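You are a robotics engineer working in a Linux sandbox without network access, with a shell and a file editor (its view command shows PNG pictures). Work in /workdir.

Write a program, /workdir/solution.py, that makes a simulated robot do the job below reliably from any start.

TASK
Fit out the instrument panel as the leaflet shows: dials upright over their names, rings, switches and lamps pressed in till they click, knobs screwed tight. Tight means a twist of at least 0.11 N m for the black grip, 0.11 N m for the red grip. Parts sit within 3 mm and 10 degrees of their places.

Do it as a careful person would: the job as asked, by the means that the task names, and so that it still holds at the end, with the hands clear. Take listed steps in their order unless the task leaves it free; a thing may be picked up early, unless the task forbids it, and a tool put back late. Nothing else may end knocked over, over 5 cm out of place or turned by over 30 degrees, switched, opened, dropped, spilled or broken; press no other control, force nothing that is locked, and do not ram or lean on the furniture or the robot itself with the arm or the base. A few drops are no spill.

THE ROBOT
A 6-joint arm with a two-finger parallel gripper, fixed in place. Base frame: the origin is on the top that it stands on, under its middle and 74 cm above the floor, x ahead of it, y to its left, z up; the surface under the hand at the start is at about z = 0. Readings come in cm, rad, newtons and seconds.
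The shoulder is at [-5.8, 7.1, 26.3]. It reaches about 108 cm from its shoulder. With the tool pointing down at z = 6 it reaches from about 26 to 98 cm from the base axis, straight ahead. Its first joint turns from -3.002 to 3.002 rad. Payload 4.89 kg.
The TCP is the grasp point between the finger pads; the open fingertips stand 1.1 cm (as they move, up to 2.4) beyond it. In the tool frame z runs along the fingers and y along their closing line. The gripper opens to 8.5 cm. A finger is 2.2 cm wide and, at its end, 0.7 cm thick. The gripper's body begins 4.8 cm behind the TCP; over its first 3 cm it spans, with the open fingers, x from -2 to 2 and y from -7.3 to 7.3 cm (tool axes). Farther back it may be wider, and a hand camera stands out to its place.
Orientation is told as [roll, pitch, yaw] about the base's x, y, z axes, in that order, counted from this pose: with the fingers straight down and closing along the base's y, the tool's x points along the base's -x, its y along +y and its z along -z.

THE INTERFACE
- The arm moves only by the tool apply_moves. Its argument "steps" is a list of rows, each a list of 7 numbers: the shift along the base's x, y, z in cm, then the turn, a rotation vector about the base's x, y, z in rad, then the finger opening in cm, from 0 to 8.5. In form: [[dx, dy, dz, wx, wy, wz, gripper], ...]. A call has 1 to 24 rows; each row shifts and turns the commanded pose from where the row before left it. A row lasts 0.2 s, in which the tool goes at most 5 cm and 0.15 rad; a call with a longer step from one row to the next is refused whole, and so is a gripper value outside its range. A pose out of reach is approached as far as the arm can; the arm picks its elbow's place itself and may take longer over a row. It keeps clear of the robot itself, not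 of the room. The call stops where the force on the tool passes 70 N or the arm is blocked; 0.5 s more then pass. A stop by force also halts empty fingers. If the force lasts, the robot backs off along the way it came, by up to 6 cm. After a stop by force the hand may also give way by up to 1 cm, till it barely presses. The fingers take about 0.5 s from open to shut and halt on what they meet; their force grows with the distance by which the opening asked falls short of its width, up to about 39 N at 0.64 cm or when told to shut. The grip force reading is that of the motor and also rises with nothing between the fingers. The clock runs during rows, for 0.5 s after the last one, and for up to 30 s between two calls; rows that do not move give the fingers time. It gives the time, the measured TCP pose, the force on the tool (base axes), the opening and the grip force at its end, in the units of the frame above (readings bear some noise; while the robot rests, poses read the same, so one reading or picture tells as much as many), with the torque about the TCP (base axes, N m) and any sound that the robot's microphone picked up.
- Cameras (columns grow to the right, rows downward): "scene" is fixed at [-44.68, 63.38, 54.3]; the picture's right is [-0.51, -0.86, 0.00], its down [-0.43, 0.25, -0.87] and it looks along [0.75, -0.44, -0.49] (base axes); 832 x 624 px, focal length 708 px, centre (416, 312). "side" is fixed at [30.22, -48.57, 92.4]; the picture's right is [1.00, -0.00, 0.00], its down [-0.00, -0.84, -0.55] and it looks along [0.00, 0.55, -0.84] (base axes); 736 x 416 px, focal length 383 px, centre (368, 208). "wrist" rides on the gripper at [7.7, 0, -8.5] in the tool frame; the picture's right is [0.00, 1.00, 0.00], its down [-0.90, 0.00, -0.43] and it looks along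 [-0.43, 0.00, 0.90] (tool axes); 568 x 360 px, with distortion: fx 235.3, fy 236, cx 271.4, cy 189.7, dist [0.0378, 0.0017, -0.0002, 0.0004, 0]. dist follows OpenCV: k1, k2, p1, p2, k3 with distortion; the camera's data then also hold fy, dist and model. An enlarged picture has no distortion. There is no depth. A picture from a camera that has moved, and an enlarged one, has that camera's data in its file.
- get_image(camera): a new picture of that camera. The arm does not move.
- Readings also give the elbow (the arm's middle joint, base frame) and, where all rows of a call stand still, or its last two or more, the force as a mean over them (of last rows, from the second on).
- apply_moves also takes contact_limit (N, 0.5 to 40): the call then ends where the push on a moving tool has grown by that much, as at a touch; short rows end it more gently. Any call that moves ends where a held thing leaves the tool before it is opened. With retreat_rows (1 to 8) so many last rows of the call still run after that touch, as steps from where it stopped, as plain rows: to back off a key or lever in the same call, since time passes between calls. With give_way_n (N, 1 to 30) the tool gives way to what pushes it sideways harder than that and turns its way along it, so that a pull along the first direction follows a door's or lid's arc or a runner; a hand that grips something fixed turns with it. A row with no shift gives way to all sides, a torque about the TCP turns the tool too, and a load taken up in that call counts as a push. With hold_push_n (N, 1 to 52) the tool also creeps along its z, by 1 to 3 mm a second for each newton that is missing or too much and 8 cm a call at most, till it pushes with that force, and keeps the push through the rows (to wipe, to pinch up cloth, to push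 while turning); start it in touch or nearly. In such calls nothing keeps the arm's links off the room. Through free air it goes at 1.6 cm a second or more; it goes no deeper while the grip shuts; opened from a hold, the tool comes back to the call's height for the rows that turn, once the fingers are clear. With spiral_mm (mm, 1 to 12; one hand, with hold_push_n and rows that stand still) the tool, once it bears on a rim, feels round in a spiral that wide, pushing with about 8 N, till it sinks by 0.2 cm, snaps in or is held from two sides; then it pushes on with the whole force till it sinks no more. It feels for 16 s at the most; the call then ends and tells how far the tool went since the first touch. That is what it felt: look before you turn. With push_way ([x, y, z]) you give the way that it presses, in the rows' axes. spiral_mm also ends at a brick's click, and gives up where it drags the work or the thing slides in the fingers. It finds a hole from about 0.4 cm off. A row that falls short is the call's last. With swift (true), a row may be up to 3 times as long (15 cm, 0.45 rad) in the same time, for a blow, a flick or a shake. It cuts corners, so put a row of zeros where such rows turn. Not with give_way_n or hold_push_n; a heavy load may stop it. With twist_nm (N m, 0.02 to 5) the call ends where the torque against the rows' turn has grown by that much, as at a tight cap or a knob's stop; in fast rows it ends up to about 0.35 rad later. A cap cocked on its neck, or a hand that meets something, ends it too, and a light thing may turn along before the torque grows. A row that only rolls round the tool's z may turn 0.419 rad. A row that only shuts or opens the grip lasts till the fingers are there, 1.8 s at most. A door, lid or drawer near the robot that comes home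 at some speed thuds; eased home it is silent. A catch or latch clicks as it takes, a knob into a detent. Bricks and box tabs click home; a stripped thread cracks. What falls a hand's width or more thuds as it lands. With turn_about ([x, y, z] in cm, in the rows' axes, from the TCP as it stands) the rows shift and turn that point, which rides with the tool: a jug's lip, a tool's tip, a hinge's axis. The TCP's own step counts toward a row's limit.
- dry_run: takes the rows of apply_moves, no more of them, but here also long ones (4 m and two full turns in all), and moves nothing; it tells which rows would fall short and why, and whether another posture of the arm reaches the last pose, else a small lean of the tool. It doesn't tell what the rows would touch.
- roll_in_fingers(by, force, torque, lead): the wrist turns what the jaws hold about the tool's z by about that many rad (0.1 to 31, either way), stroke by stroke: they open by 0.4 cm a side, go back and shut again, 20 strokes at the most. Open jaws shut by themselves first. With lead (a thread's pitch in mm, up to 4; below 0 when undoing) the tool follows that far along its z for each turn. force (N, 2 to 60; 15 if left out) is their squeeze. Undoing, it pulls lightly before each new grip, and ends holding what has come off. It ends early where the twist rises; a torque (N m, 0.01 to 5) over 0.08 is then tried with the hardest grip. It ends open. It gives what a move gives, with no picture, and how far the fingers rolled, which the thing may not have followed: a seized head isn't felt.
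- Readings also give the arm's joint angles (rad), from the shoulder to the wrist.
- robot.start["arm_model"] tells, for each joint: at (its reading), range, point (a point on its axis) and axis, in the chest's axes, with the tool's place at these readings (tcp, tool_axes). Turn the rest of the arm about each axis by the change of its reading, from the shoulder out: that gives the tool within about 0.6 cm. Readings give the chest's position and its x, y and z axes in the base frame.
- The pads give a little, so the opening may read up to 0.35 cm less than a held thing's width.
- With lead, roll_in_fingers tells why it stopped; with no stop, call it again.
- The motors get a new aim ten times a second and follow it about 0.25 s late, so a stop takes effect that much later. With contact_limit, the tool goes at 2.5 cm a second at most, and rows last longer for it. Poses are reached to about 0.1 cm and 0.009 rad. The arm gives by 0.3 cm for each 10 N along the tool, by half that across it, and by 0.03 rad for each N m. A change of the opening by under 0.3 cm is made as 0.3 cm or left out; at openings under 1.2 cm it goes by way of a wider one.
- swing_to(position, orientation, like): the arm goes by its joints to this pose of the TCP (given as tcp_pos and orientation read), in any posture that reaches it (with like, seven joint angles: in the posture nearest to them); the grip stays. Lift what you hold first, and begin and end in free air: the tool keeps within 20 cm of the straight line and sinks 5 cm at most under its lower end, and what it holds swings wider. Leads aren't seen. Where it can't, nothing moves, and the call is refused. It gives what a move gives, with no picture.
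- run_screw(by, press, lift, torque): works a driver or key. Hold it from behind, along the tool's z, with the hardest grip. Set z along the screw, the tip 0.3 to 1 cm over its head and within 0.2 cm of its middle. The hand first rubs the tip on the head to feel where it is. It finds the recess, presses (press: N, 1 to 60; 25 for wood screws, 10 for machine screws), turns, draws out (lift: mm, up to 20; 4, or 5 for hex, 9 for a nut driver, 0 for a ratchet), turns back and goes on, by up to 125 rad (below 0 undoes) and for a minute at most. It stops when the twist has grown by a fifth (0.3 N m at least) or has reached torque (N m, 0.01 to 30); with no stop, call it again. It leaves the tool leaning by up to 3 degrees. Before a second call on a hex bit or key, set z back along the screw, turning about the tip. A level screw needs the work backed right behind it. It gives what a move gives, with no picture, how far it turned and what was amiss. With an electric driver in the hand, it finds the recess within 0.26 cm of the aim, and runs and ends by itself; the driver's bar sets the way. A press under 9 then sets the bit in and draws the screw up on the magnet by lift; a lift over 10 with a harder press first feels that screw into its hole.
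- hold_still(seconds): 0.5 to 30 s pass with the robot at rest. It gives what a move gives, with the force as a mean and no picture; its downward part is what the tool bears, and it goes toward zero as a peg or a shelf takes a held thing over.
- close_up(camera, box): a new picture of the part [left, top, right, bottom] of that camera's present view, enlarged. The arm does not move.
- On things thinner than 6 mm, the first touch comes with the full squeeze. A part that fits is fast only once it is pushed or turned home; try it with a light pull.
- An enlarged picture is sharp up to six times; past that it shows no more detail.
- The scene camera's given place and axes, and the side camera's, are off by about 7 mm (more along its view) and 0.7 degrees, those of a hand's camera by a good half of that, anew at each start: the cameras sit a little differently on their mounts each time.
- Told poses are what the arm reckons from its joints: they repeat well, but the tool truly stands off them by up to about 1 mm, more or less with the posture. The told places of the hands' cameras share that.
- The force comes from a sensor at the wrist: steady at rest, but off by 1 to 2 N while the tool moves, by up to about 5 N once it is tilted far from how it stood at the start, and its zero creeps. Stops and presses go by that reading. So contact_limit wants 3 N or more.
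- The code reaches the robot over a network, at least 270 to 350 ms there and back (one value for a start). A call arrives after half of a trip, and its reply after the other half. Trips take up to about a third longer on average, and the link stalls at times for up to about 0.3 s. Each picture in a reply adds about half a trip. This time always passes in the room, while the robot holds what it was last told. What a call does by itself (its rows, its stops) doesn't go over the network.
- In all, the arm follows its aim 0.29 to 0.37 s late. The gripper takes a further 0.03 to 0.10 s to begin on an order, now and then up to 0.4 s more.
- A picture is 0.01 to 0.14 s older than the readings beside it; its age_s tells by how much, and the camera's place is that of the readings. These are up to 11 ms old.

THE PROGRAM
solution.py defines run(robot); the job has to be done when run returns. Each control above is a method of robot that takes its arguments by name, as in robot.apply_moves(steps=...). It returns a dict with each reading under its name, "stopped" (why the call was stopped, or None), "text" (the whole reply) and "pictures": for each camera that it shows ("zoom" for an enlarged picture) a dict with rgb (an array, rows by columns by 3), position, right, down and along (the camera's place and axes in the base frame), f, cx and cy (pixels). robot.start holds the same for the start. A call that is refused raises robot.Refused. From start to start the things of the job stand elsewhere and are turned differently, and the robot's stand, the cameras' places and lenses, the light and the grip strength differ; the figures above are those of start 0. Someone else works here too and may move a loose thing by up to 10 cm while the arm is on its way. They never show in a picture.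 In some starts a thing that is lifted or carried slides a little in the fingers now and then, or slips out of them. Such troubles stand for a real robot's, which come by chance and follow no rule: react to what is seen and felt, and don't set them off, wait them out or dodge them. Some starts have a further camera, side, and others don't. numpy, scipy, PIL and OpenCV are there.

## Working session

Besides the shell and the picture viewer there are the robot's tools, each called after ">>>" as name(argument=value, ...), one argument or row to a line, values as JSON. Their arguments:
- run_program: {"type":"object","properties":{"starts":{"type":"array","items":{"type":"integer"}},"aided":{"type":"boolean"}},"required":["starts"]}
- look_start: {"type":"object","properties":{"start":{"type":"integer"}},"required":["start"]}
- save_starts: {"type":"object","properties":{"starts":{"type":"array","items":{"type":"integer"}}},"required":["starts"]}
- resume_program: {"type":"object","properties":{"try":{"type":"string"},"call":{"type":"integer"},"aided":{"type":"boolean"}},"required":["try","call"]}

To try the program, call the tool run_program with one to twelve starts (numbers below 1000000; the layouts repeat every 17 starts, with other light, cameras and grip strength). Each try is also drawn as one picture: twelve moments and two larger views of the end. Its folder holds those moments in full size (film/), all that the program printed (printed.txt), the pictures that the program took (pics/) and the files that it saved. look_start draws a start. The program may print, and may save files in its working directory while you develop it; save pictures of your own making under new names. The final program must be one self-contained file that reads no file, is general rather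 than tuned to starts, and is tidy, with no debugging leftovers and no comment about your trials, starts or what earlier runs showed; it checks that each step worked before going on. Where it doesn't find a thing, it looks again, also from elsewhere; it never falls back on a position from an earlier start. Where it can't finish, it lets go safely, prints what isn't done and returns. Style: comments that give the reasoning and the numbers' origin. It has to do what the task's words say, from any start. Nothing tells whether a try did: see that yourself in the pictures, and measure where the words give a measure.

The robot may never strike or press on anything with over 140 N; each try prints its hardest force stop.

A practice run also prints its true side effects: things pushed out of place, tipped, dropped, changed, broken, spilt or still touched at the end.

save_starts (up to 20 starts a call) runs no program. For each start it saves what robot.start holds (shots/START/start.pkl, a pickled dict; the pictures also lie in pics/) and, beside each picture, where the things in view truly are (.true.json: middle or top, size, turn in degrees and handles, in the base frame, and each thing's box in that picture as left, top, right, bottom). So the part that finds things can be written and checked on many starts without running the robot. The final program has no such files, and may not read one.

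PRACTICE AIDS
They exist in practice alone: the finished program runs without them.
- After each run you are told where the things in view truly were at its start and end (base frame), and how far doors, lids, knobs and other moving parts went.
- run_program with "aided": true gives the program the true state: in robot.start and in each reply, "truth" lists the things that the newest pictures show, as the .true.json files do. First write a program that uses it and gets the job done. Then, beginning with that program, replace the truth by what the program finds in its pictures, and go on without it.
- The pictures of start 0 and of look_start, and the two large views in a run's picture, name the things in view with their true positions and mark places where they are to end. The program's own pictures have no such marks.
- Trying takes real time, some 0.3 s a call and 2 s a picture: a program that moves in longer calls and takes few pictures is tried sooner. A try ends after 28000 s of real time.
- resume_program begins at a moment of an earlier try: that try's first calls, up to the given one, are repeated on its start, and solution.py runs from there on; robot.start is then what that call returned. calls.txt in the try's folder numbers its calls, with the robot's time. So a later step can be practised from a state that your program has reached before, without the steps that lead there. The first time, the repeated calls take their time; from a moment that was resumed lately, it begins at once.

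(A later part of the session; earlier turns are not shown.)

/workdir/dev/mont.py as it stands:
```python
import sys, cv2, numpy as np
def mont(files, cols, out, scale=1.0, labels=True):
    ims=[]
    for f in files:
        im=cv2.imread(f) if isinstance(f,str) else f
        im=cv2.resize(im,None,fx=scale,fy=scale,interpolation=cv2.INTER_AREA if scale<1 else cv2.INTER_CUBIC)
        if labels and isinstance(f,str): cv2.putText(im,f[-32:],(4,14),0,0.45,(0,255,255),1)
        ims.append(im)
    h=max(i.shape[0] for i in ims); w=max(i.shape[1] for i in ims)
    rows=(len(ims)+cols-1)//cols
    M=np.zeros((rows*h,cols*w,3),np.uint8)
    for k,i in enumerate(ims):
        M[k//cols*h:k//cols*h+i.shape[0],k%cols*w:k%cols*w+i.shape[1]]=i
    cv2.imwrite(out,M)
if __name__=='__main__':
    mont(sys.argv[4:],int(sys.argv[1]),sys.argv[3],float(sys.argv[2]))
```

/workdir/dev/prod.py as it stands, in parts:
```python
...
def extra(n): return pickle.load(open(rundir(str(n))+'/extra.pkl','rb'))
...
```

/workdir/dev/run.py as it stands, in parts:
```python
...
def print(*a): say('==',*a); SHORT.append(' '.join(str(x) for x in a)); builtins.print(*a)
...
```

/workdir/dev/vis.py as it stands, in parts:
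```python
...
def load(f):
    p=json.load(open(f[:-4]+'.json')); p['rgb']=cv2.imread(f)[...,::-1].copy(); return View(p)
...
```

```bash
cd /workdir && cat runs/030_start5028/short.txt | uniq | head -230 | cut -c1-130
```

```text
panel [33.39  9.9 ] 269.60 [ 0.008  0.145 -0.226 -0.002  0.     0.004]
  search 18 True 18
fuel gauge 63.1 1 #37
  seen fuel gauge [ 0.09 -0.05] 0.2 0.96
  in 0.03 [0.06 0.02]  
  check fuel gauge [ 0.   -0.14] -0.6 0.98
speed gauge 105.7 1 #63
  seen speed gauge [-0.05 -0.05] 0.4 0.94
  in 0.03 [ 0.04 -0.03]  
  check speed gauge [-0.05 -0.09] 0.2 0.98
horizon gauge 149.5 1 #89
  seen horizon gauge [-0.14  0.05] 0.3 0.98
  in 0.03 [ 0.04 -0.04]  
  check horizon gauge [ 0.05 -0.09] 0.1 0.99
altitude gauge 192.4 1 #115
  seen altitude gauge [ 0.05 -0.05] 0.1 0.97
  shove from z 8.04
  spiral from z 7.05
  in 0.11 [0.1  0.03]  
  check altitude gauge [-0.05  0.  ] 0.4 0.95
engine gauge 247.3 1 #142
  swing True 
  seen engine gauge [-0.44  0.26] -0.5 0.95
  grip True lean 0.0 posture -1 gap 4.73
  shove from z 8.26
  spiral from z 8.09
  in 0.05 [0.13 0.27]  
  check engine gauge [0.26 0.21] 0.1 0.98
  !! fit_once it sits askew
  grip True lean 0.0 posture -1 gap 4.79
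  shove from z 8.42
  spiral from z 8.41
  in 0.20 [0.19 0.19]  
  check engine gauge [0.21 0.16] -0.5 0.98
bezel ring 362.2 -1 #200
  seen bezel ring [0.21 0.02] 0.0 0.45
  grip True lean 0.0 posture -1 gap 5.47
  shove from z 7.49
  spiral from z 7.47
  caught True
  in 0.44 [-0.25  0.07]  
  check fuel gauge [-0.05  0.21] -12.4 0.96
  grip True lean 0.0 posture -1 gap 5.41
  put away 5.41
fuel gauge 463.0 -1 #250
  grip True lean 0.0 posture -1 gap 4.79
  shove from z 8.17
  spiral from z 8.07
  in 0.10 [-0.04  0.18]  
  check fuel gauge [0.   0.21] 1.0 0.98
  !! check_dial it turned its dial
  !! fit_once it turned its dial
  seen bezel ring [-0.11  0.05] 60.4 0.38
  grip True lean 0.0 posture -1 gap 5.51
  shove from z 7.48
  spiral from z 7.46
  in 0.19 [-0.12  0.3 ]  
  check fuel gauge [0.   0.21] 0.7 0.97
  pressed 24
bezel ring 563.0 -1 #308
  seen bezel ring [0.23 0.32] 0.0 0.44
  grip True lean 0.0 posture -1 gap 5.44
  shove from z 7.47
  spiral from z 7.44
  caught True
  in 0.71 [-0.09 -0.08]  
  check speed gauge [0.   0.44] -51.9 0.91
  grip True lean 0.0 posture -1 gap 5.44
  put away 5.44
speed gauge 660.0 -1 #357
  grip True lean 0.0 posture -1 gap 4.79
  shove from z 8.54
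  spiral from z 8.53
  in 0.10 [-0.02  0.38]  
  check speed gauge [0.   0.44] 0.2 0.95
  !! fit_once it sits askew
  grip True lean 0.0 posture -1 gap 4.73
  shove from z 8.51
  spiral from z 8.51
  in 0.14 [0.   0.27]  
  check speed gauge [0.  0.4] -0.4 0.97
  !! fit_once it sits askew
  grip True lean 0.0 posture -1 gap 4.79
  shove from z 8.44
  spiral from z 8.43
  in 0.12 [-0.01  0.23]  
  check speed gauge [-0.14  0.35] 0.2 0.98
  !! fit_once it sits askew
  grip True lean 0.0 posture -1 gap 4.79
  shove from z 8.46
  spiral from z 8.45
  in 0.20 [-0.02  0.34]  
  check speed gauge [-0.09  0.35] -0.0 0.98
  !! fit_once it sits askew
  !! fit it sits askew
  !! check_dial it sits askew
  !! fit_once it sits askew
  grip True lean 0.0 posture -1 gap 4.73
  put away 4.73
  seen bezel ring [-0.23  0.19] 60.4 0.37
  grip True lean 0.0 posture -1 gap 5.47
  in 0.04 [ 0.05 -0.01]  
  check horizon gauge [-0.21 -0.19] 3.3 0.65
  !! press it did not click
  !! fit_once it did not click
  swing True 
  in 0.11 [0.   0.06]  
  check horizon gauge [ 0.09 -0.09] 0.3 0.99
  pressed 24
bezel ring 1022.8 1 #546
  seen bezel ring [-0.19 -0.21] 0.0 0.45
  in 0.11 [-0.02  0.06]  
  check horizon gauge [0.14 0.05] 0.8 0.97
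  pressed 24
bezel ring 1079.6 1 #578
  swing True 
  seen bezel ring [ 0.19 -0.32] 0.0 0.41
  grip True lean 0.0 posture -1 gap 5.51
  shove from z 7.36
  spiral from z 7.08
  in -0.01 [ 0.15 -0.1 ]  
  check altitude gauge [0.26 0.35] 33.0 0.73
  grip True lean 0.0 posture -1 gap 5.44
  put away 5.44
altitude gauge 1187.1 -1 #630
  grip True lean 0.0 posture -1 gap 4.73
  shove from z 8.44
  spiral from z 8.43
  in 0.17 [0.05 0.22]  
  check altitude gauge [0.26 0.21] 0.1 0.95
  !! fit_once it sits askew
  grip True lean 0.0 posture -1 gap 4.76
  shove from z 8.46
  spiral from z 8.45
  in 0.18 [0.19 0.16]  
  check altitude gauge [0.14 0.44] 0.7 0.96
  !! fit_once it sits askew
  grip True lean 0.0 posture -1 gap 4.76
  shove from z 8.40
  spiral from z 8.40
  in 0.17 [0.11 0.26]  
  check altitude gauge [0.   0.35] 1.9 0.95
  !! fit_once it sits askew
  grip True lean 0.0 posture -1 gap 4.79
  shove from z 8.49
  spiral from z 8.48
  in 0.19 [0.03 0.33]  
  check altitude gauge [0.  0.3] 0.6 0.97
  !! fit_once it sits askew
  !! fit it sits askew
  !! check_dial it sits askew
  !! fit_once it sits askew
  grip True lean 0.0 posture -1 gap 4.79
  put away 4.79
  seen bezel ring [0.39 0.1 ] 150.4 0.43
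  grip True lean 0.0 posture -1 gap 5.51
  in 0.02 [-0.02 -0.04]  
  check horizon gauge [0.3  0.49] 0.4 0.98
  grip True lean 0.0 posture -1 gap 5.51
  put away 5.51
horizon gauge 1518.5 -1 #793
  grip False lean 0.0 posture -1 gap 6.12
  seen horizon gauge [ 0.44 -0.98] -31.7 0.48
  swing True 
  search 1 False 12
  !! fit_once it was not found
  search 1 False 12
  !! fit_once it was not found
  search 1 False 12
  !! fit_once it was not found
  search 1 False 12
  !! fit_once it was not found
  !! fit it was not found
  !! check_dial it was not found
  !! fit_once it was not found
  seen bezel ring [-0.26  0.18] 0.0 0.43
  in 0.12 [0.03 0.08]  
  check bezel ring [0.02 0.03] 90.4 0.48
  put away 5.47
bezel ring 2233.4 1 #1185
  in 0.15 [0.06 0.04]  
  check bezel ring [0.08 0.05] 90.4 0.05
  check bezel ring [0. 0.] 90.4 0.45
  put away 5.51
bezel ring 2317.6 1 #1227
  in 0.12 [-0.02  0.03]  
  check fuel gauge [ 0.05 -0.05] 0.4 0.99
  pressed 24
  !! check_dial it turned its dial
  !! fit_once it turned its dial
  seen bezel ring [-0.01  0.02] 60.4 0.36
  in 0.19 [ 0.04 -0.04]  
  check bezel ring [0.   0.01] 90.4 0.47
  put away 5.44
bezel ring 2457.7 1 #1304
  in 0.13 [0.01 0.  ]  
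  check fuel gauge [-0.05 -0.05] 0.5 0.98
  pressed 24
  !! check_dial it turned its dial
  !! fit_once it turned its dial
  seen bezel ring [0.04 0.01] 60.4 0.36
  in 0.16 [0.01 0.02]  
  check bezel ring [-0.05  0.02] 90.4 0.53
  put away 5.41
bezel ring 2587.6 1 #1373
  in 0.13 [0.   0.03]  
  check fuel gauge [-0.05  0.  ] 0.5 0.99
  pressed 24
  !! check_dial it turned its dial
  !! fit_once it turned its dial
  seen bezel ring [ 0.   -0.01] 90.4 0.43
  in 0.15 [-0.01  0.04]  
  check bezel ring [-0.05  0.1 ] 90.4 0.50
  put away 5.44
bezel ring 2724.7 1 #1449
  in 0.13 [-0.04  0.05]  
  check fuel gauge [-0.05  0.  ] 0.7 0.99
  pressed 24
  !! check_dial it turned its dial
  !! fit_once it turned its dial
  !! fit it turned its dial
  !! check_dial it turned its dial
  !! fit_once it turned its dial
  seen bezel ring [-0.02 -0.01] 90.4 0.43
  in 0.17 [0.05 0.01]  
  check engine gauge [-0.14  0.09] -0.6 0.97
  pressed 24
bezel ring 2828.7 1 #1512
  swing True 
  seen bezel ring [0.3  0.15] 90.4 0.43
```

```bash
cd /workdir && cat > dev/post.py <<'E'
import glob,re,sys,numpy as np
for d in sorted(glob.glob('runs/0[123]*_*')):
    try: L=open(d+'/short.txt').read().split('\n')
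    except: continue
    post=1; C={1:[],-1:[]}; I={1:[],-1:[]}; S={1:0,-1:0}
    for l in L:
        m=re.match(r'^[a-z].* (-?1) #',l)
        if m: post=int(m.group(1))
        if l.startswith('  swing True'): post=-post
        m=re.match(r'  check \w+ gauge \[\s*(\S+)\s+(\S+)\s*\]',l)
        if m: C[post].append([float(m.group(1)),float(m.group(2))])
        m=re.match(r'  in \S+ \[\s*(\S+)\s+(\S+)\s*\]',l)
        if m: I[post].append([float(m.group(1)),float(m.group(2))])
        if 'spiral from' in l: S[post]+=1
    if C[-1] or I[-1]:
        f=lambda a: (len(a),np.median(a,0).round(2).tolist()) if a else None
        print(d[5:],L[0][6:24],'U chk',f(C[1]),'F chk',f(C[-1]),'F in',f(I[-1]),'spirals',S)
E
python3 dev/post.py | cut -c1-200
```

```text
017_start2006 [30.8  16.61] 314. U chk (4, [0.05, -0.02]) F chk (1, [0.05, -0.05]) F in (8, [-0.01, -0.04]) spirals {1: 0, -1: 1}
017_start2007 [33.54 10.02] 269. U chk (1, [0.0, -0.05]) F chk (4, [0.05, -0.02]) F in (14, [-0.02, -0.02]) spirals {1: 2, -1: 2}
017_start2008 [30.81 16.63] 314. U chk (2, [0.07, 0.02]) F chk (3, [0.05, 0.0]) F in (15, [0.0, 0.0]) spirals {1: 0, -1: 2}
017_start2010 [33.5  10.01] 269. U chk (5, [0.0, -0.05]) F chk (1, [0.0, 0.0]) F in (11, [-0.01, 0.02]) spirals {1: 1, -1: 0}
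017_start2011 [33.5   9.96] 270. U chk (4, [-0.02, -0.02]) F chk (1, [0.0, 0.0]) F in (12, [-0.01, 0.01]) spirals {1: 0, -1: 0}
017_start2012 [3.354e+01 3.000e- U chk (1, [0.0, -0.05]) F chk (4, [0.02, 0.0]) F in (12, [-0.0, 0.01]) spirals {1: 0, -1: 2}
017_start2013 [30.76 16.65] 315. U chk (5, [0.05, 0.0]) F chk None F in (7, [0.05, -0.04]) spirals {1: 0, -1: 1}
017_start2014 [30.71 16.7 ] 315. U chk (2, [0.02, 0.07]) F chk (3, [-0.05, -0.05]) F in (14, [0.04, -0.04]) spirals {1: 1, -1: 1}
017_start2018 [30.84 16.59] 314. U chk (5, [0.05, 0.05]) F chk None F in (6, [-0.02, 0.0]) spirals {1: 0, -1: 1}
017_start2019 [33.51  9.99] 269. U chk (4, [0.05, -0.02]) F chk (1, [0.09, 0.0]) F in (11, [0.02, 0.01]) spirals {1: 0, -1: 3}
018_start3009 [30.78 16.58] 314. U chk None F chk None F in (1, [-0.08, 0.04]) spirals {1: 0, -1: 0}
019_start4004 [30.69 16.64] 315. U chk (2, [0.0, 0.02]) F chk (3, [0.05, -0.05]) F in (11, [0.02, -0.02]) spirals {1: 0, -1: 3}
019_start4005 [33.4  49.97] 269. U chk (6, [0.07, -0.07]) F chk None F in (1, [-0.02, 0.03]) spirals {1: 1, -1: 0}
019_start4006 [33.51 49.97] 269. U chk (5, [0.05, 0.05]) F chk None F in (1, [0.0, 0.0]) spirals {1: 2, -1: 0}
019_start4007 [30.78 16.63] 314. U chk (6, [0.0, 0.0]) F chk None F in (4, [0.01, -0.04]) spirals {1: 1, -1: 0}
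019_start4008 [33.52  9.99] 269. U chk (4, [0.02, 0.0]) F chk (1, [0.0, 0.0]) F in (9, [0.0, 0.0]) spirals {1: 1, -1: 0}
019_start4009 [33.5 30. ] 270.05 U chk (5, [0.05, 0.05]) F chk None F in (1, [0.03, -0.01]) spirals {1: 2, -1: 0}
019_start4010 [30.79 16.6 ] 315. U chk (1, [-0.09, 0.05]) F chk (4, [-0.02, -0.02]) F in (12, [0.02, 0.0]) spirals {1: 0, -1: 0}
019_start4011 [30.76 16.63] 314. U chk (5, [0.05, 0.0]) F chk None F in (4, [-0.02, -0.01]) spirals {1: 0, -1: 0}
019_start4012 [30.76 16.64] 315. U chk (4, [0.05, 0.0]) F chk (1, [-0.05, 0.0]) F in (8, [0.0, -0.0]) spirals {1: 0, -1: 1}
019_start4013 [33.47  9.97] 269. U chk (1, [0.09, -0.05]) F chk (4, [0.09, 0.02]) F in (15, [0.0, 0.01]) spirals {1: 0, -1: 2}
019_start4014 [30.72 16.66] 315. U chk (2, [-0.02, 0.0]) F chk (3, [0.05, -0.05]) F in (14, [0.0, -0.04]) spirals {1: 0, -1: 0}
019_start4015 [ 54.97 -28.61] 17 U chk (5, [0.0, -0.05]) F chk None F in (1, [0.03, 0.03]) spirals {1: 2, -1: 0}
030_start5017 [30.77 16.62] 315. U chk (2, [-0.02, 0.07]) F chk (8, [0.02, 0.0]) F in (12, [0.0, 0.01]) spirals {1: 0, -1: 2}
030_start5019 [33.52 10.05] 270. U chk (4, [0.02, 0.05]) F chk (7, [0.0, 0.0]) F in (12, [0.02, 0.02]) spirals {1: 0, -1: 0}
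030_start5020 [33.5   9.99] 269. U chk (4, [0.02, 0.0]) F chk (6, [0.0, 0.05]) F in (12, [0.01, 0.02]) spirals {1: 0, -1: 0}
030_start5021 [ 3.347e+01 -2.000 U chk (6, [0.12, 0.18]) F chk (7, [0.0, 0.05]) F in (12, [-0.02, 0.02]) spirals {1: 1, -1: 2}
030_start5022 [30.83 16.59] 314. U chk (10, [-0.02, 0.0]) F chk (1, [0.05, 0.05]) F in (4, [0.03, 0.06]) spirals {1: 0, -1: 0}
030_start5023 [30.72 16.6 ] 315. U chk (2, [0.05, 0.0]) F chk (8, [0.05, 0.0]) F in (12, [0.0, -0.02]) spirals {1: 0, -1: 0}
030_start5024 [30.75 16.59] 314. U chk (3, [0.0, 0.05]) F chk (9, [0.0, 0.05]) F in (12, [0.02, -0.01]) spirals {1: 0, -1: 1}
030_start5026 [33.49 50.02] 270. U chk (10, [0.05, 0.0]) F chk (1, [0.0, -0.05]) F in (1, [-0.04, 0.0]) spirals {1: 0, -1: 0}
030_start5027 [30.65 16.6 ] 315. U chk (11, [0.0, 0.0]) F chk None F in (5, [0.0, 0.03]) spirals {1: 0, -1: 0}
030_start5028 [33.39  9.9 ] 269. U chk (11, [-0.05, -0.05]) F chk (34, [0.0, 0.28]) F in (32, [0.05, 0.22]) spirals {1: 1, -1: 28}
030_start5030 [30.68 16.63] 315. U chk (1, [0.05, 0.09]) F chk (9, [0.0, 0.0]) F in (12, [0.02, 0.0]) spirals {1: 0, -1: 0}
030_start5031 [30.87 16.64] 314. U chk (11, [-0.05, 0.0]) F chk (1, [0.05, 0.05]) F in (6, [0.04, -0.02]) spirals {1: 0, -1: 0}
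```

```bash
cd /workdir && cat runs/030_start5028/short.txt | uniq | tail -n +231 | head -120 | cut -c1-130 | awk '{printf "%s |", $0} END{print ""}' | cut -c1-3500; cat runs/030_start5028/printed.txt | tail -20 | cut -c1-400; grep -n "heard" runs/030_start5028/trace.txt | sed 's/.*heard/heard/' | sort | uniq -c
```

```text
  grip True lean 0.0 posture -1 gap 5.44 |  shove from z 7.40 |  spiral from z 7.35 |  caught False |  !! insert it did not go into its seat |  !! fit_once it did not go into its seat |  put away 5.47 |  seen bezel ring [-0.17  0.34] 0.0 0.40 |  grip True lean 0.0 posture -1 gap 5.51 |  shove from z 7.49 |  spiral from z 7.47 |  caught True |  in 0.13 [0.3  0.33]   |  check engine gauge [0.35 0.35] 5.3 0.96 |  grip True lean 0.0 posture -1 gap 5.68 |  put away 5.68 |engine gauge 3013.4 -1 #1603 |  grip True lean 0.0 posture -1 gap 4.73 |  shove from z 8.48 |  spiral from z 8.47 |  in 0.20 [0.2  0.23]   |  check engine gauge [0.26 0.35] 18.4 0.98 |  !! fit_once it sits askew |  grip True lean 0.0 posture -1 gap 4.79 |  shove from z 8.48 |  spiral from z 8.47 |  in 0.18 [0.17 0.26]   |  check engine gauge [0.21 0.35] -0.5 0.98 |  !! fit_once it sits askew |  grip True lean 0.0 posture -1 gap 4.73 |  shove from z 8.41 |  spiral from z 8.40 |  in 0.11 [0.2  0.28]   |  check engine gauge [0.09 0.26] 0.2 0.98 |  !! check_dial it turned its dial |  !! fit_once it turned its dial |  seen bezel ring [ 0.25 -0.07] 90.4 0.44 |  grip True lean 0.0 posture -1 gap 5.47 |  shove from z 7.35 |  spiral from z 6.70 |  in 0.11 [0.3  0.14]   |  check engine gauge [0.19 0.3 ] 0.5 0.96 |  grip True lean 0.0 posture -1 gap 5.47 |  put away 5.47 |engine gauge 3259.9 -1 #1725 |  grip True lean 0.0 posture -1 gap 4.76 |  shove from z 8.50 |  spiral from z 8.49 |  in 0.16 [0.16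 0.28]   |  check engine gauge [0.09 0.26] 8.0 0.98 |  !! fit_once it sits askew |  grip True lean 0.0 posture -1 gap 4.79 |  shove from z 8.30 |  spiral from z 8.16 |  in 0.08 [0.12 0.29]   |  check engine gauge [0.09 0.3 ] 0.3 0.98 |  !! fit_once it sits askew |  grip True lean 0.0 posture -1 gap 4.79 |  shove from z 8.19 |  spiral from z 8.10 |  caught True |  in -0.01 [0.16 0.3 ]   |  check engine gauge [0.26 0.44] -0.5 0.97 |  !! fit_once it sits askew |  grip True lean 0.0 posture -1 gap 4.79 |  shove from z 8.44 |  spiral from z 8.43 |  in 0.17 [0.15 0.31]   |  check engine gauge [0.26 0.3 ] -0.1 0.97 |  !! fit_once it sits askew |  !! fit it sits askew |  !! check_dial it sits askew |  !! fit_once it sits askew |  grip True lean 0.0 posture -1 gap 4.73 |  put away 4.73 |  seen bezel ring [0.24 0.29] 90.4 0.43 |  grip True lean 0.0 posture -1 gap 5.41 |  in 0.02 [ 0.02 -0.05]   |  check bezel ring [0.41 0.25] 90.4 0.25 |  grip True lean 0.0 posture -1 gap 5.47 |  put away 5.47 |bezel ring 3595.0 -1 #1888 |  grip True lean 0.0 posture -1 gap 5.51 |  in -0.01 [ 0.04 -0.05]   |  check bezel ring [0.29 0.54] 90.4 0.41 |  grip True lean 0.0 posture -1 gap 5.51 |  put away 5.51 |bezel ring 3681.9 -1 #1931 |  grip True lean 0.0 posture -1 gap 5.44 |  in 0.00 [-0.04  0.06]   |  check fuel gauge [-0.3 -0.4] 27.6 0.43 |  check fuel gauge [-0.05  0.19] 0.1 0.98 |  !! press it did not click |  !! fit_once it did not click |  grip False lean 0.0 posture -1 gap 6.83 |  seen bezel ring [ 0.   -0.16] 90.4 0.36 |  grip True lean 0.0 posture -1 gap 5.51 |  shove from z 7.75 |  spiral from z 7.74 |  caught False |  !! insert it did not go into its seat |  !! fit_once it did not go into its seat |  put away 5.51 |  seen bezel ring [ 0.01 -0.12] 0.0 0.39 |  grip True lean 0.0 posture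 -1 gap 5.44 |  shove from z 7.83 |  spiral from z 7.81 |  caught False |  !! insert it did not go into its seat |  !! fit_once it did not go into its seat |  put away 5.41 |  seen bezel ring [-0.06  0.04] -30.0 0.39 |  grip 
Stopped at the bezel ring: it did not click.
Not fitted: bezel ring, toggle, toggle, toggle, red lens, green lens, black knob, red knob, starter key.
      1 heard: crash
      7 heard: pop
      8 heard: snap
```

```bash
cd /workdir && grep "check\|swing\|^panel\|  in " runs/030_start5021/short.txt | awk '{printf "%s |", $0} END{print ""}' | cut -c1-2500; cat > dev/pt.py <<'E'
import glob,pickle,numpy as np,sys
for d in sorted(glob.glob('runs/030_*')):
    L=pickle.load(open(d+'/log.pkl','rb')); X=pickle.load(open(d+'/extra.pkl','rb'))
    seen={}
    for e in L:
        for t in e.get('truth') or []:
            if 'gauge' in t['name']: seen[t['name']]=t
    if d.endswith('5028'): print([t for t in L[1]['truth']][:3]); print([t['name'] for t in L[1]['truth']])
    o,a=X['panel']; c,s=np.cos(a),np.sin(a)
    S={"fuel": (-13.7, 0.2), "speed": (-7.8, 6.0), "horizon": (0.0, 7.2),"altitude": (7.8, 6.0), "engine": (13.7, 0.2)}
    out=[]
    for n,t in seen.items():
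        k=[k for k in S if k in n]
        if not k: continue
        p=o+np.array([[c,-s],[s,c]])@S[k[0]]
        out.append((np.array(t.get('middle',t.get('top'))[:2])-p).round(2).tolist())
    print(d[-4:],out)
E
python3 dev/pt.py | cut -c1-900
```

```text
panel [ 3.347e+01 -2.000e-02] 270.08 [-0.254 -0.203  1.036 -0.005 -0.003 -0.01 ] |  in 0.03 [-0.04 -0.03]   |  check fuel gauge [ 0.05 -0.05] 0.3 0.98 |  swing True  |  in 0.00 [-0.02 -0.  ]   |  check speed gauge [0.   0.05] -0.2 0.94 |  in 0.04 [ 0.02 -0.01]   |  check horizon gauge [ 0.05 -0.05] -0.1 0.98 |  in 0.01 [-0.05  0.  ]   |  check altitude gauge [-0.09  0.  ] 0.2 0.89 |  in 0.76 [-0.04 -0.01] spiral  |  check engine gauge [-0.14  0.  ] 1.3 0.97 |  in 0.13 [-0.02  0.03]   |  check fuel gauge [0.05 0.05] 0.1 0.95 |  in 0.15 [-0.03 -0.02]   |  check speed gauge [0.05 0.05] -0.3 0.92 |  in 0.12 [0.03 0.06]   |  check horizon gauge [0.   0.05] 0.3 0.96 |  swing True  |  in 0.13 [-0.02 -0.01]   |  check altitude gauge [0.3  0.61] -102.6 0.56 |  check altitude gauge [0.19 0.37] -116.5 0.64 |  check altitude gauge [0.35 0.3 ] -143.5 0.63 |  check altitude gauge [ 0.   -0.05] 0.2 0.65 |  in 0.16 [-0.14  0.02]   |  check engine gauge [0.   0.05] 1.7 0.96 |  in 0.15 [0.03 0.03]   |  swing True  |  swing True  |  in 0.15 [-0.03 -0.  ]   |  swing True  |  swing True  |  in 0.12 [ 0.01 -0.03]   |  swing True  |  in 0.13 [-0.01  0.03]   |  in 0.13 [-0.01  0.06]   |  in 0.34 [0.02 0.08]   |  swing True  |  swing True  |  in 0.13 [-0.03  0.04]   |  in 0.01 [-0.06  0.01]   |  check starter key [ 0.   -0.04] 0.0 0.96 |Traceback (most recent call last):
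  File "/workdir/dev/pt.py", line 16, in <module>
    out.append((np.array(t.get('middle',t.get('top'))[:2])-p).round(2).tolist())
                         ~~~~~~~~~~~~~~~~~~~~~~~~~~~~^^^^
TypeError: 'NoneType' object is not subscriptable
```

```bash
cd /workdir && python3 - <<'E'
import pickle
L=pickle.load(open('runs/030_start5028/log.pkl','rb'))
for i in (1,20,-1):
    print(i,L[i]['tag'],str(L[i]['truth'])[:700])
E
grep -n "check altitude" -B3 runs/030_start5021/trace.txt | grep "pic\|check" | cut -c1-120; cat dev/show.py
```

```text
1 measure_panel [{'name': 'fuel gauge', 'centre': [33.8, 35.0, 1.7], 'size': [4.8, 4.8, 3.4], 'yaw': -76.0, 'tilt': 0, 'foot_top_z': [0.0, 3.4]}, {'name': 'speed gauge', 'centre': [12.4, 32.3, 1.7], 'size': [4.8, 4.8, 3.4], 'yaw': -88.0, 'tilt': 0, 'foot_top_z': [0.0, 3.4]}, {'name': 'horizon gauge', 'centre': [34.0, 46.1, 1.7], 'size': [4.8, 4.8, 3.4], 'yaw': -85.0, 'tilt': 0, 'foot_top_z': [0.0, 3.4]}, {'name': 'altitude gauge', 'centre': [27.3, 53.5, 1.7], 'size': [4.8, 4.8, 3.4], 'yaw': -26.0, 'tilt': 0, 'foot_top_z': [0.0, 3.4]}, {'name': 'engine gauge', 'centre': [20.3, 41.6, 1.7], 'size': [4.8, 4.8, 3.4], 'yaw': -82.0, 'tilt': 0, 'foot_top_z': [0.0, 3.4]}, {'name': 'starter key', 'centre': [43.5, -22
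20 close_look [{'name': 'fuel gauge', 'centre': [33.7, 23.6, 3.5], 'size': [4.8, 4.8, 3.4], 'yaw': -90.0, 'tilt': 0, 'foot_top_z': [1.8, 5.2]}, {'name': 'speed gauge', 'centre': [39.5, 17.7, 3.5], 'size': [4.8, 4.8, 3.4], 'yaw': -90.0, 'tilt': 0, 'foot_top_z': [1.8, 5.2]}, {'name': 'horizon gauge', 'centre': [40.7, 9.9, 3.5], 'size': [4.8, 4.8, 3.4], 'yaw': -90.0, 'tilt': 0, 'foot_top_z': [1.8, 5.2]}, {'name': 'altitude gauge', 'centre': [27.3, 53.5, 1.7], 'size': [4.8, 4.8, 3.4], 'yaw': -26.0, 'tilt': 0, 'foot_top_z': [0.0, 3.4]}, {'name': 'engine gauge', 'centre': [20.3, 41.6, 1.7], 'size': [4.8, 4.8, 3.4], 'yaw': -82.0, 'tilt': 0, 'foot_top_z': [0.0, 3.4]}, {'name': 'starter key', 'centre': [43.5, -22.
-1 _end [{'name': 'fuel gauge', 'centre': [33.7, 23.7, 3.5], 'size': [4.8, 4.8, 3.4], 'yaw': -89.0, 'tilt': 0, 'foot_top_z': [1.8, 5.2]}, {'name': 'speed gauge', 'centre': [17.7, 28.0, 1.7], 'size': [4.8, 4.8, 3.4], 'yaw': -30.0, 'tilt': 0, 'foot_top_z': [0.0, 3.4]}, {'name': 'horizon gauge', 'centre': [40.7, 9.9, 3.5], 'size': [4.8, 4.8, 3.4], 'yaw': -90.0, 'tilt': 0, 'foot_top_z': [1.8, 5.2]}, {'name': 'altitude gauge', 'centre': [31.1, -26.3, 1.7], 'size': [4.8, 4.8, 3.4], 'yaw': -119.0, 'tilt': 0, 'foot_top_z': [0.0, 3.4]}, {'name': 'engine gauge', 'centre': [20.8, -30.1, 1.7], 'size': [4.8, 4.8, 3.4], 'yaw': -150.0, 'tilt': 0, 'foot_top_z': [0.0, 3.4]}, {'name': 'starter key', 'centre': [43.5, 
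153-   [pic 26 close_look]
154:==   check altitude gauge [-0.09  0.  ] 0.2 0.89
335-   [pic 41 close_look]
336:==   check altitude gauge [0.3  0.61] -102.6 0.56
338-   [pic 42 close_look]
339:==   check altitude gauge [0.19 0.37] -116.5 0.64
341-   [pic 43 close_look]
342:==   check altitude gauge [0.35 0.3 ] -143.5 0.63
345-   [pic 44 close_look]
346:==   check altitude gauge [ 0.   -0.05] 0.2 0.65
import sys,pickle,cv2,glob,numpy as np
sys.path.insert(0,'/workdir/dev')
from mont import mont
def rundir(a):
    a=str(a)
    if a=='last': return sorted(glob.glob('/workdir/runs/*'))[-1]
    if ':' in a: n,s=a.split(':'); return '/workdir/runs/%03d_start%s'%(int(n),s)
    return glob.glob('/workdir/runs/%03d_*'%int(a))[0]
if __name__=='__main__':
    cols=int(sys.argv[2]); W=int(sys.argv[3]); ims=[]
    for run in sys.argv[1].split(','):
        L=pickle.load(open(rundir(run)+'/log.pkl','rb')); idx=[]
        for a in sys.argv[4:]:
            if a[0].isdigit():
                a=a.split('-'); idx+=list(range(int(a[0]),int(a[-1])+1))
            else: idx+=[i for i,l in enumerate(L) if a in l['tag']]
        for i in idx:
            if i>=len(L): continue
            im=L[i]['pic']['rgb'][...,::-1]; s=min(W/im.shape[1],W*.7/im.shape[0]); im=cv2.resize(im,None,fx=s,fy=s,interpolation=cv2.INTER_AREA if s<1 else cv2.INTER_CUBIC)
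            cv2.putText(im,'%d %s'%(i,L[i]['tag']),(4,14),0,0.5,(0,255,255),1); ims.append(im)
    mont(ims,cols,'/workdir/dev/m1.png')
```

```bash
cd /workdir && python3 dev/show.py 30:5021 3 450 26 41-45 && sed -i "s/t.get('middle',t.get('top'))/t['centre']/; s/if d.endswith.*//" dev/pt.py && python3 dev/pt.py | cut -c1-300
```

```text
5017 [[-0.02, -0.04], [0.01, 0.03], [0.04, 0.09], [0.07, 0.05], [-0.01, -0.08]]
5019 [[0.0, -0.05], [-0.01, -0.06], [-0.02, 0.04], [-0.03, -0.06], [0.06, -0.05]]
5020 [[-0.02, 0.01], [-0.01, 0.02], [0.0, 0.02], [0.01, 0.02], [0.02, 0.01]]
5021 [[0.05, 0.02], [0.04, 0.01], [0.03, 0.01], [0.11, 0.02], [0.02, -0.09]]
5022 [[-0.03, 0.03], [-0.11, 0.04], [-0.04, 0.04], [-0.08, 0.03], [-0.01, 0.01]]
5023 [[0.05, 0.09], [0.08, 0.05], [0.0, -0.0], [0.02, 0.05], [0.03, 0.03]]
5024 [[0.09, -0.02], [-0.04, 0.13], [-0.01, -0.01], [0.03, 0.07], [0.02, 0.06]]
5026 [[0.04, -0.02], [0.03, 0.07], [0.01, -0.03], [-0.0, -0.03], [-0.01, -0.02]]
5027 [[0.13, 0.11], [0.15, 0.05], [0.07, 0.09], [0.08, 0.04], [0.08, 0.01]]
5028 [[0.02, 0.1], [-21.74, 10.34], [0.11, 0.05], [-8.24, -28.36], [-12.69, -26.3]]
5030 [[0.1, 0.07], [0.12, 0.02], [0.14, -0.04], [0.16, -0.09], [0.16, -0.02]]
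5031 [[-0.05, 0.0], [-0.13, -0.01], [-0.08, -0.02], [-0.13, -0.04], [-0.07, 0.03]]
```

View /workdir/dev/m1.png

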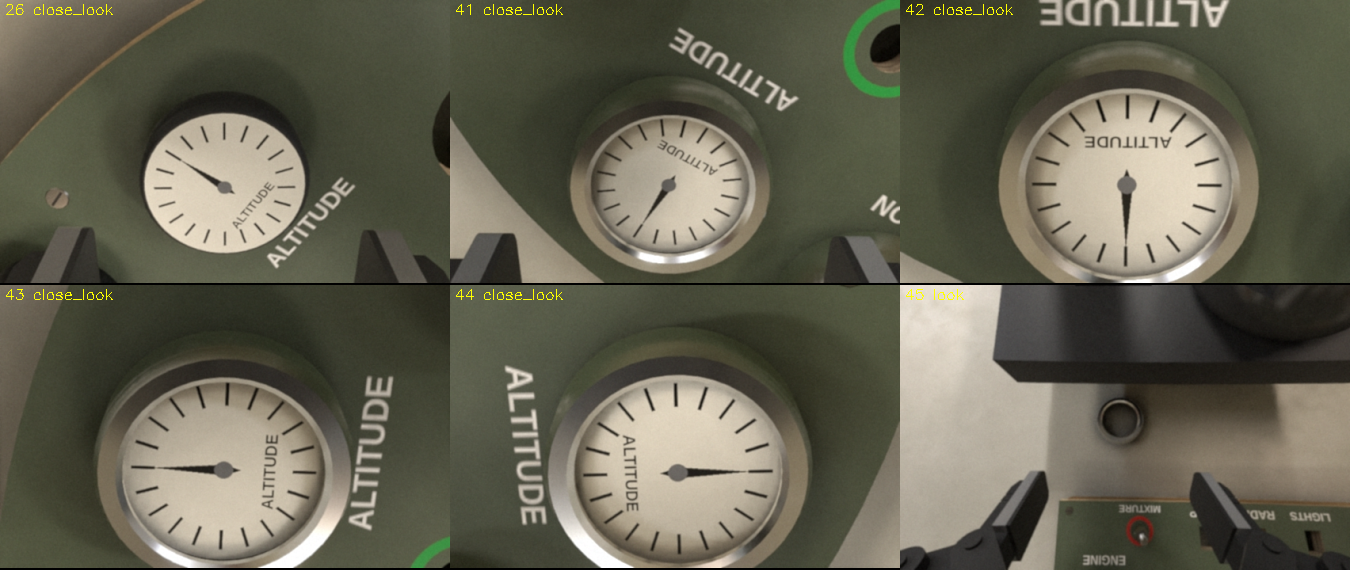

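```bash
cd /workdir && grep -n "heard: crash" -B14 -A3 runs/030_start5028/trace.txt | cut -c1-230; echo; tail -25 runs/030_start5022/short.txt | uniq | cut -c1-120; grep -n "== starter key" -A30 runs/030_start5022/trace.txt | cut -c1-200 | uniq | head -50
```

```text
242-#228 apply g/caught t 414.5 p [33.44, 23.63, 6.74] o [0.002, -0.018, 0.778] F [0.9, 0.1, -0.2] T [-0.01, 0.1, -0.03] gap 5.51 36.6 
243-==   caught True
244-==   in 0.44 [-0.25  0.07]  
245-#229 apply g/jaws t 416.3 p [33.44, 23.64, 6.74] o [0.002, -0.018, 0.778] F [0.88, 0.19, 0.02] T [0.0, 0.11, -0.02] gap 6.39 0.2 
246-#230 apply g/rise t 417.7 p [33.45, 23.64, 10.48] o [0.002, -0.018, 0.778] F [1.0, 0.0, -0.4] T [0.0, 0.14, -0.03] gap 6.43 0.1 
247-   [pic 30 close_look]
248-==   check fuel gauge [-0.05  0.21] -12.4 0.96
249-#234 apply g/follow t 420.7 p [33.68, 23.61, 11.55] o [0.0, 0.002, 0.787] F [0.5, 0.3, -0.1] T [-0.05, 0.05, -0.02] gap 8.53 0.1 
250-#235 apply g/grip t 422.5 p [33.69, 23.61, 11.65] o [0.0, 0.002, 0.787] F [0.57, 0.02, -0.54] T [-0.01, 0.06, -0.03] gap 6.83 0.1 
251-#236 apply g/grip t 428.3 p [33.65, 23.59, 6.3] o [0.0, 0.002, 0.787] F [0.9, -0.1, 0.7] T [0.02, 0.12, 0.0] gap 6.8 0.0 {'contact_limit': 7}
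252-#237 apply g/settle t 429.7 p [33.65, 23.59, 6.31] o [0.0, 0.002, 0.787] F [0.76, 0.07, 0.73] T [-0.01, 0.08, -0.01] gap 6.8 0.0 
253-#238 apply g/jaws t 432.1 p [33.55, 23.67, 6.35] o [0.011, 0.002, 0.787] F [-2.56, 3.8, 1.01] T [0.08, 0.2, -0.01] gap 5.41 41.2 
254-#239 apply g/jaws t 433.6 p [33.55, 23.67, 6.35] o [0.011, 0.002, 0.787] F [-3.44, 4.58, 0.92] T [0.09, 0.19, -0.01] gap 5.41 41.7 
255-#240 apply g/grip t 435.5 p [33.71, 23.55, 8.28] o [0.003, 0.002, 0.787] F [1.1, 0.2, -0.7] T [-0.03, 0.14, -0.03] gap 5.41 42.5 
256:    >> heard: crash
257-#241 apply g/back_out t 437.1 p [33.69, 23.55, 11.63] o [0.003, 0.002, 0.787] F [0.6, 0.18, 0.31] T [0.02, 0.12, -0.03] gap 5.41 41.4 
258-==   grip True lean 0.0 posture -1 gap 5.41
259-==   put away 5.41

  in 0.12 [-0.02 -0.06]  
  pressed 24
black knob 948.5 1 #561
  seen black knob [ 0.   -0.04] 0.0 0.75
  put away 2.56
  swing True 
  seen black knob [0.1  0.06] 0.0 0.75
  grip True lean 0.0 posture -1 gap 2.56
  in 0.13 [-0.05 -0.03]  
  rolled (16.93, '') 8.72
  rolled (15.708, '') 8.46
  rolled (4.922, 'stopped: the twist at the wrist rose to the torque asked for') 8.32
red knob 1200.3 -1 #613
  seen red knob [-0.12  0.1 ] 0.0 0.78
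  grip True lean 0.0 posture -1 gap 2.64
  in 0.14 [0.03 0.06]  
  rolled (15.533, '') 8.80
  rolled (15.708, '') 8.45
  rolled (6.423, 'stopped: the twist at the wrist rose to the torque asked for') 8.31
starter key 1405.5 -1 #639
  swing True 
  !! fit_once there is no way to grip it
  !! fit there is no way to grip it
Stopped at the starter key: there is no way to grip it.
Not fitted: starter key.
679:== starter key 1405.5 -1 #639
680-#641 apply g/follow t 1408.2 p [25.47, 26.65, 19.0] o [-0.002, 0.004, 2.109] F [-0.4, -1.0, 1.1] T [0.15, -0.07, 0.01] gap 3.52 0.1 
681-#642 swing hop/swing t 1410.5 p [22.92, 49.22, 29.41] o [-1.257, 0.564, -2.922] F [-0.1, 0.7, -0.4] T [0.01, 0.02, 0.03] gap 3.52 0.1 
682-#643 swing hop/swing t 1412.7 p [7.35, 40.29, 29.43] o [1.264, 0.527, 0.834] F [0.0, 0.9, 1.5] T [-0.21, -0.13, 0.18] gap 3.52 0.1 
683-#644 swing hop/swing t 1415.1 p [25.5, 26.63, 18.99] o [0.002, -0.006, 2.112] F [-0.6, -0.7, 0.8] T [0.11, -0.08, 0.0] gap 3.52 0.1 
684-==   swing True 
685-#646 apply g/follow t 1418.5 p [37.78, -4.7, 23.01] o [0.002, 0.0, 0.78] F [-0.6, -0.3, 0.9] T [0.06, -0.08, 0.02] gap 8.52 0.1 
686-   [pic 67 look]
687-#649 apply g/follow t 1424.8 p [9.69, 37.97, 22.98] o [-0.002, 0.0, 2.353] F [0.2, -0.7, 0.8] T [0.11, 0.02, 0.0] gap 8.52 0.1 
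688-   [pic 68 look]
689-#652 apply g/follow t 1433.2 p [51.8, -18.89, 23.01] o [0.003, 0.0, -0.794] F [-0.1, -0.6, 0.6] T [0.07, -0.01, 0.02] gap 8.52 0.1 
690-#653 apply g/follow t 1434.3 p [51.84, -18.83, 22.99] o [0.0, -0.002, -0.791] F [-0.45, -0.43, 0.69] T [0.04, -0.05, 0.01] gap 8.52 0.1 
691-   [pic 69 look]
692-==   !! fit_once there is no way to grip it
693-==   !! fit there is no way to grip it
694-== Stopped at the starter key: there is no way to grip it.
695-#656 apply g/follow t 1441.6 p [30.92, 16.66, 20.02] o [-0.002, 0.0, 0.781] F [-0.2, -0.5, 0.9] T [0.08, -0.05, 0.0] gap 8.52 0.1 
696-   [pic 70 _end]
697-== Not fitted: starter key.
```

```bash
cd /workdir && sed -n 226,241p runs/030_start5028/trace.txt | cut -c1-250; grep -n "heard: pop\|heard: snap" -B1 runs/030_start5028/trace.txt | grep "#" | cut -c1-150; python3 dev/show.py 30:5028 4 340 29-36;  ls runs/030_start5028
```

```text
==   grip True lean 0.0 posture -1 gap 5.47
#218 apply g/follow t 392.1 p [33.59, 23.66, 9.18] o [0.0, 0.002, 0.786] F [0.8, -0.2, 0.3] T [0.03, 0.1, 0.0] gap 5.47 35.0 
#219 apply g/settle t 393.5 p [33.6, 23.65, 9.18] o [0.0, 0.002, 0.786] F [0.66, 0.04, 0.36] T [-0.03, 0.08, -0.01] gap 5.47 34.7 
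#220 apply g/settle t 394.9 p [33.64, 23.47, 9.15] o [0.0, 0.002, 0.786] F [1.0, 0.6, -0.4] T [-0.1, 0.13, -0.01] gap 5.47 35.2 
#221 apply g/settle t 396.2 p [33.7, 23.62, 9.16] o [0.0, 0.002, 0.786] F [0.9, 0.1, 0.1] T [-0.03, 0.12, -0.02] gap 5.47 35.6 
#222 apply g/touch_down t 400.3 p [33.69, 23.6, 7.49] o [0.001, 0.002, 0.786] F [0.9, 0.1, 0.9] T [0.01, 0.1, -0.02] gap 5.47 34.9 {'contact_limit': 5}
    >> stopped in row 16: the force on the tool changed by as much as was asked
==   shove from z 7.49
#223 apply g/insert t 402.3 p [33.69, 23.59, 7.47] o [0.007, 0.0, 0.785] F [1.13, -0.8, 8.44] T [0.17, 0.2, 0.0] gap 5.47 34.9 {'hold_push_n': 10, 'push_way': [0, 0, -1]}
==   spiral from z 7.47
#224 apply g/insert t 407.5 p [33.47, 23.66, 6.57] o [-0.07, -0.019, 0.78] F [-0.14, -0.32, 7.62] T [-0.01, 0.1, -0.03] gap 5.51 36.7 {'hold_push_n': 10, 'push_way': [0, 0, -1], 'spiral_mm': 5}
    >> the tool went since the first touch: [-0.21, 0.08, -0.91]
    >> stopped in row 5: it sank and bears again, or is held from two sides; the commanded pose is now the measured one
#225 apply g/ease t 408.8 p [33.55, 23.64, 6.7] o [0.002, -0.014, 0.779] F [0.4, 0.0, 0.2] T [-0.01, 0.04, -0.02] gap 5.51 37.2 
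#226 apply g/caught t 410.8 p [33.42, 23.77, 6.73] o [-0.007, -0.017, 0.777] F [4.63, -4.55, 0.98] T [-0.1, 0.01, -0.01] gap 5.51 37.3 
#227 apply g/caught t 413.1 p [33.64, 23.5, 6.73] o [0.005, -0.017, 0.778] F [-1.06, 2.26, 1.48] T [0.02, 0.12, -0.02] gap 5.51 37.0 
334-#306 apply g/press t 560.5 p [33.66, 23.59, 7.75] o [0.004, -0.004, 1.046] F [0.53, 0.06, 19.98] T [0.05, 0.13, -0.02] gap 4.05 6.8 {'hold_push_n'
605-#544 apply g/press t 1020.3 p [39.43, 17.61, 7.73] o [-0.002, 0.0, 0.262] F [-3.39, -1.08, 19.44] T [-0.17, 0.18, -0.03] gap 4.05 7.0 {'hold_push_
641-#577 apply g/press t 1077.6 p [40.7, 9.86, 7.73] o [0.004, 0.004, 1.047] F [-2.78, -0.17, 20.11] T [0.03, 0.28, 0.01] gap 4.11 6.6 {'hold_push_n':
1136-#1194 apply g/grip t 2251.9 p [40.64, 9.92, 8.33] o [0.002, 0.005, 0.785] F [0.9, -0.9, -1.2] T [0.15, 0.14, -0.03] gap 5.51 37.1 
1179-#1238 apply g/grip t 2337.6 p [39.45, 17.7, 8.35] o [0.005, -0.006, 0.002] F [-0.3, -0.9, -0.6] T [0.14, -0.06, -0.03] gap 5.51 37.9 
1199-#1257 apply g/press t 2366.8 p [39.57, 17.65, 7.72] o [-0.005, -0.002, 0.002] F [-2.68, -0.14, 20.66] T [0.08, 0.19, -0.02] gap 3.94 6.8 {'hold_p
1256-#1313 apply g/grip t 2475.3 p [39.39, 17.68, 8.32] o [0.005, 0.002, -0.785] F [0.2, -0.6, -0.5] T [0.11, 0.02, -0.02] gap 5.51 36.9 
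1272-#1328 apply g/press t 2499.9 p [39.45, 17.72, 7.72] o [-0.004, -0.007, -0.785] F [-2.32, 0.18, 20.45] T [0.02, 0.19, -0.02] gap 4.05 4.2 {'hold_p
1330-#1384 apply g/grip t 2607.6 p [39.39, 17.58, 8.35] o [0.007, 0.002, -1.831] F [-0.1, -0.4, -0.6] T [0.08, -0.02, -0.04] gap 5.51 36.3 
1350-#1403 apply g/press t 2636.9 p [39.54, 17.7, 7.72] o [0.0, 0.004, -1.832] F [-2.57, -0.98, 20.1] T [0.13, 0.21, -0.02] gap 4.05 5.3 {'hold_push_n
1409-#1460 apply g/grip t 2744.5 p [39.31, 17.73, 8.28] o [0.004, -0.002, -1.834] F [0.3, -0.8, -0.8] T [0.12, 0.04, -0.03] gap 5.51 36.9 
1427-#1477 apply g/press t 2771.8 p [39.61, 17.59, 7.73] o [0.002, 0.0, -1.833] F [-2.51, -0.99, 21.05] T [0.12, 0.35, -0.11] gap 4.08 4.9 {'hold_push
1467-#1510 apply g/press t 2826.2 p [39.44, 2.0, 7.7] o [0.004, 0.005, -2.618] F [-1.74, -0.08, 20.69] T [0.11, 0.17, -0.02] gap 4.11 5.3 {'hold_push_
1913-#1899 apply g/grip t 3614.9 p [39.75, 2.34, 8.37] o [-0.002, -0.005, 0.001] F [0.5, -0.4, -0.6] T [0.05, 0.08, -0.03] gap 5.51 36.3 
1957-#1942 apply g/grip t 3701.8 p [39.74, 18.19, 8.31] o [0.002, 0.005, 1.571] F [0.2, -0.6, -0.6] T [0.09, 0.05, -0.05] gap 5.44 34.3 
calls.txt
extra.pkl
film
film.png
log.pkl
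pics
printed.txt
short.txt
solution.py
trace.txt
```

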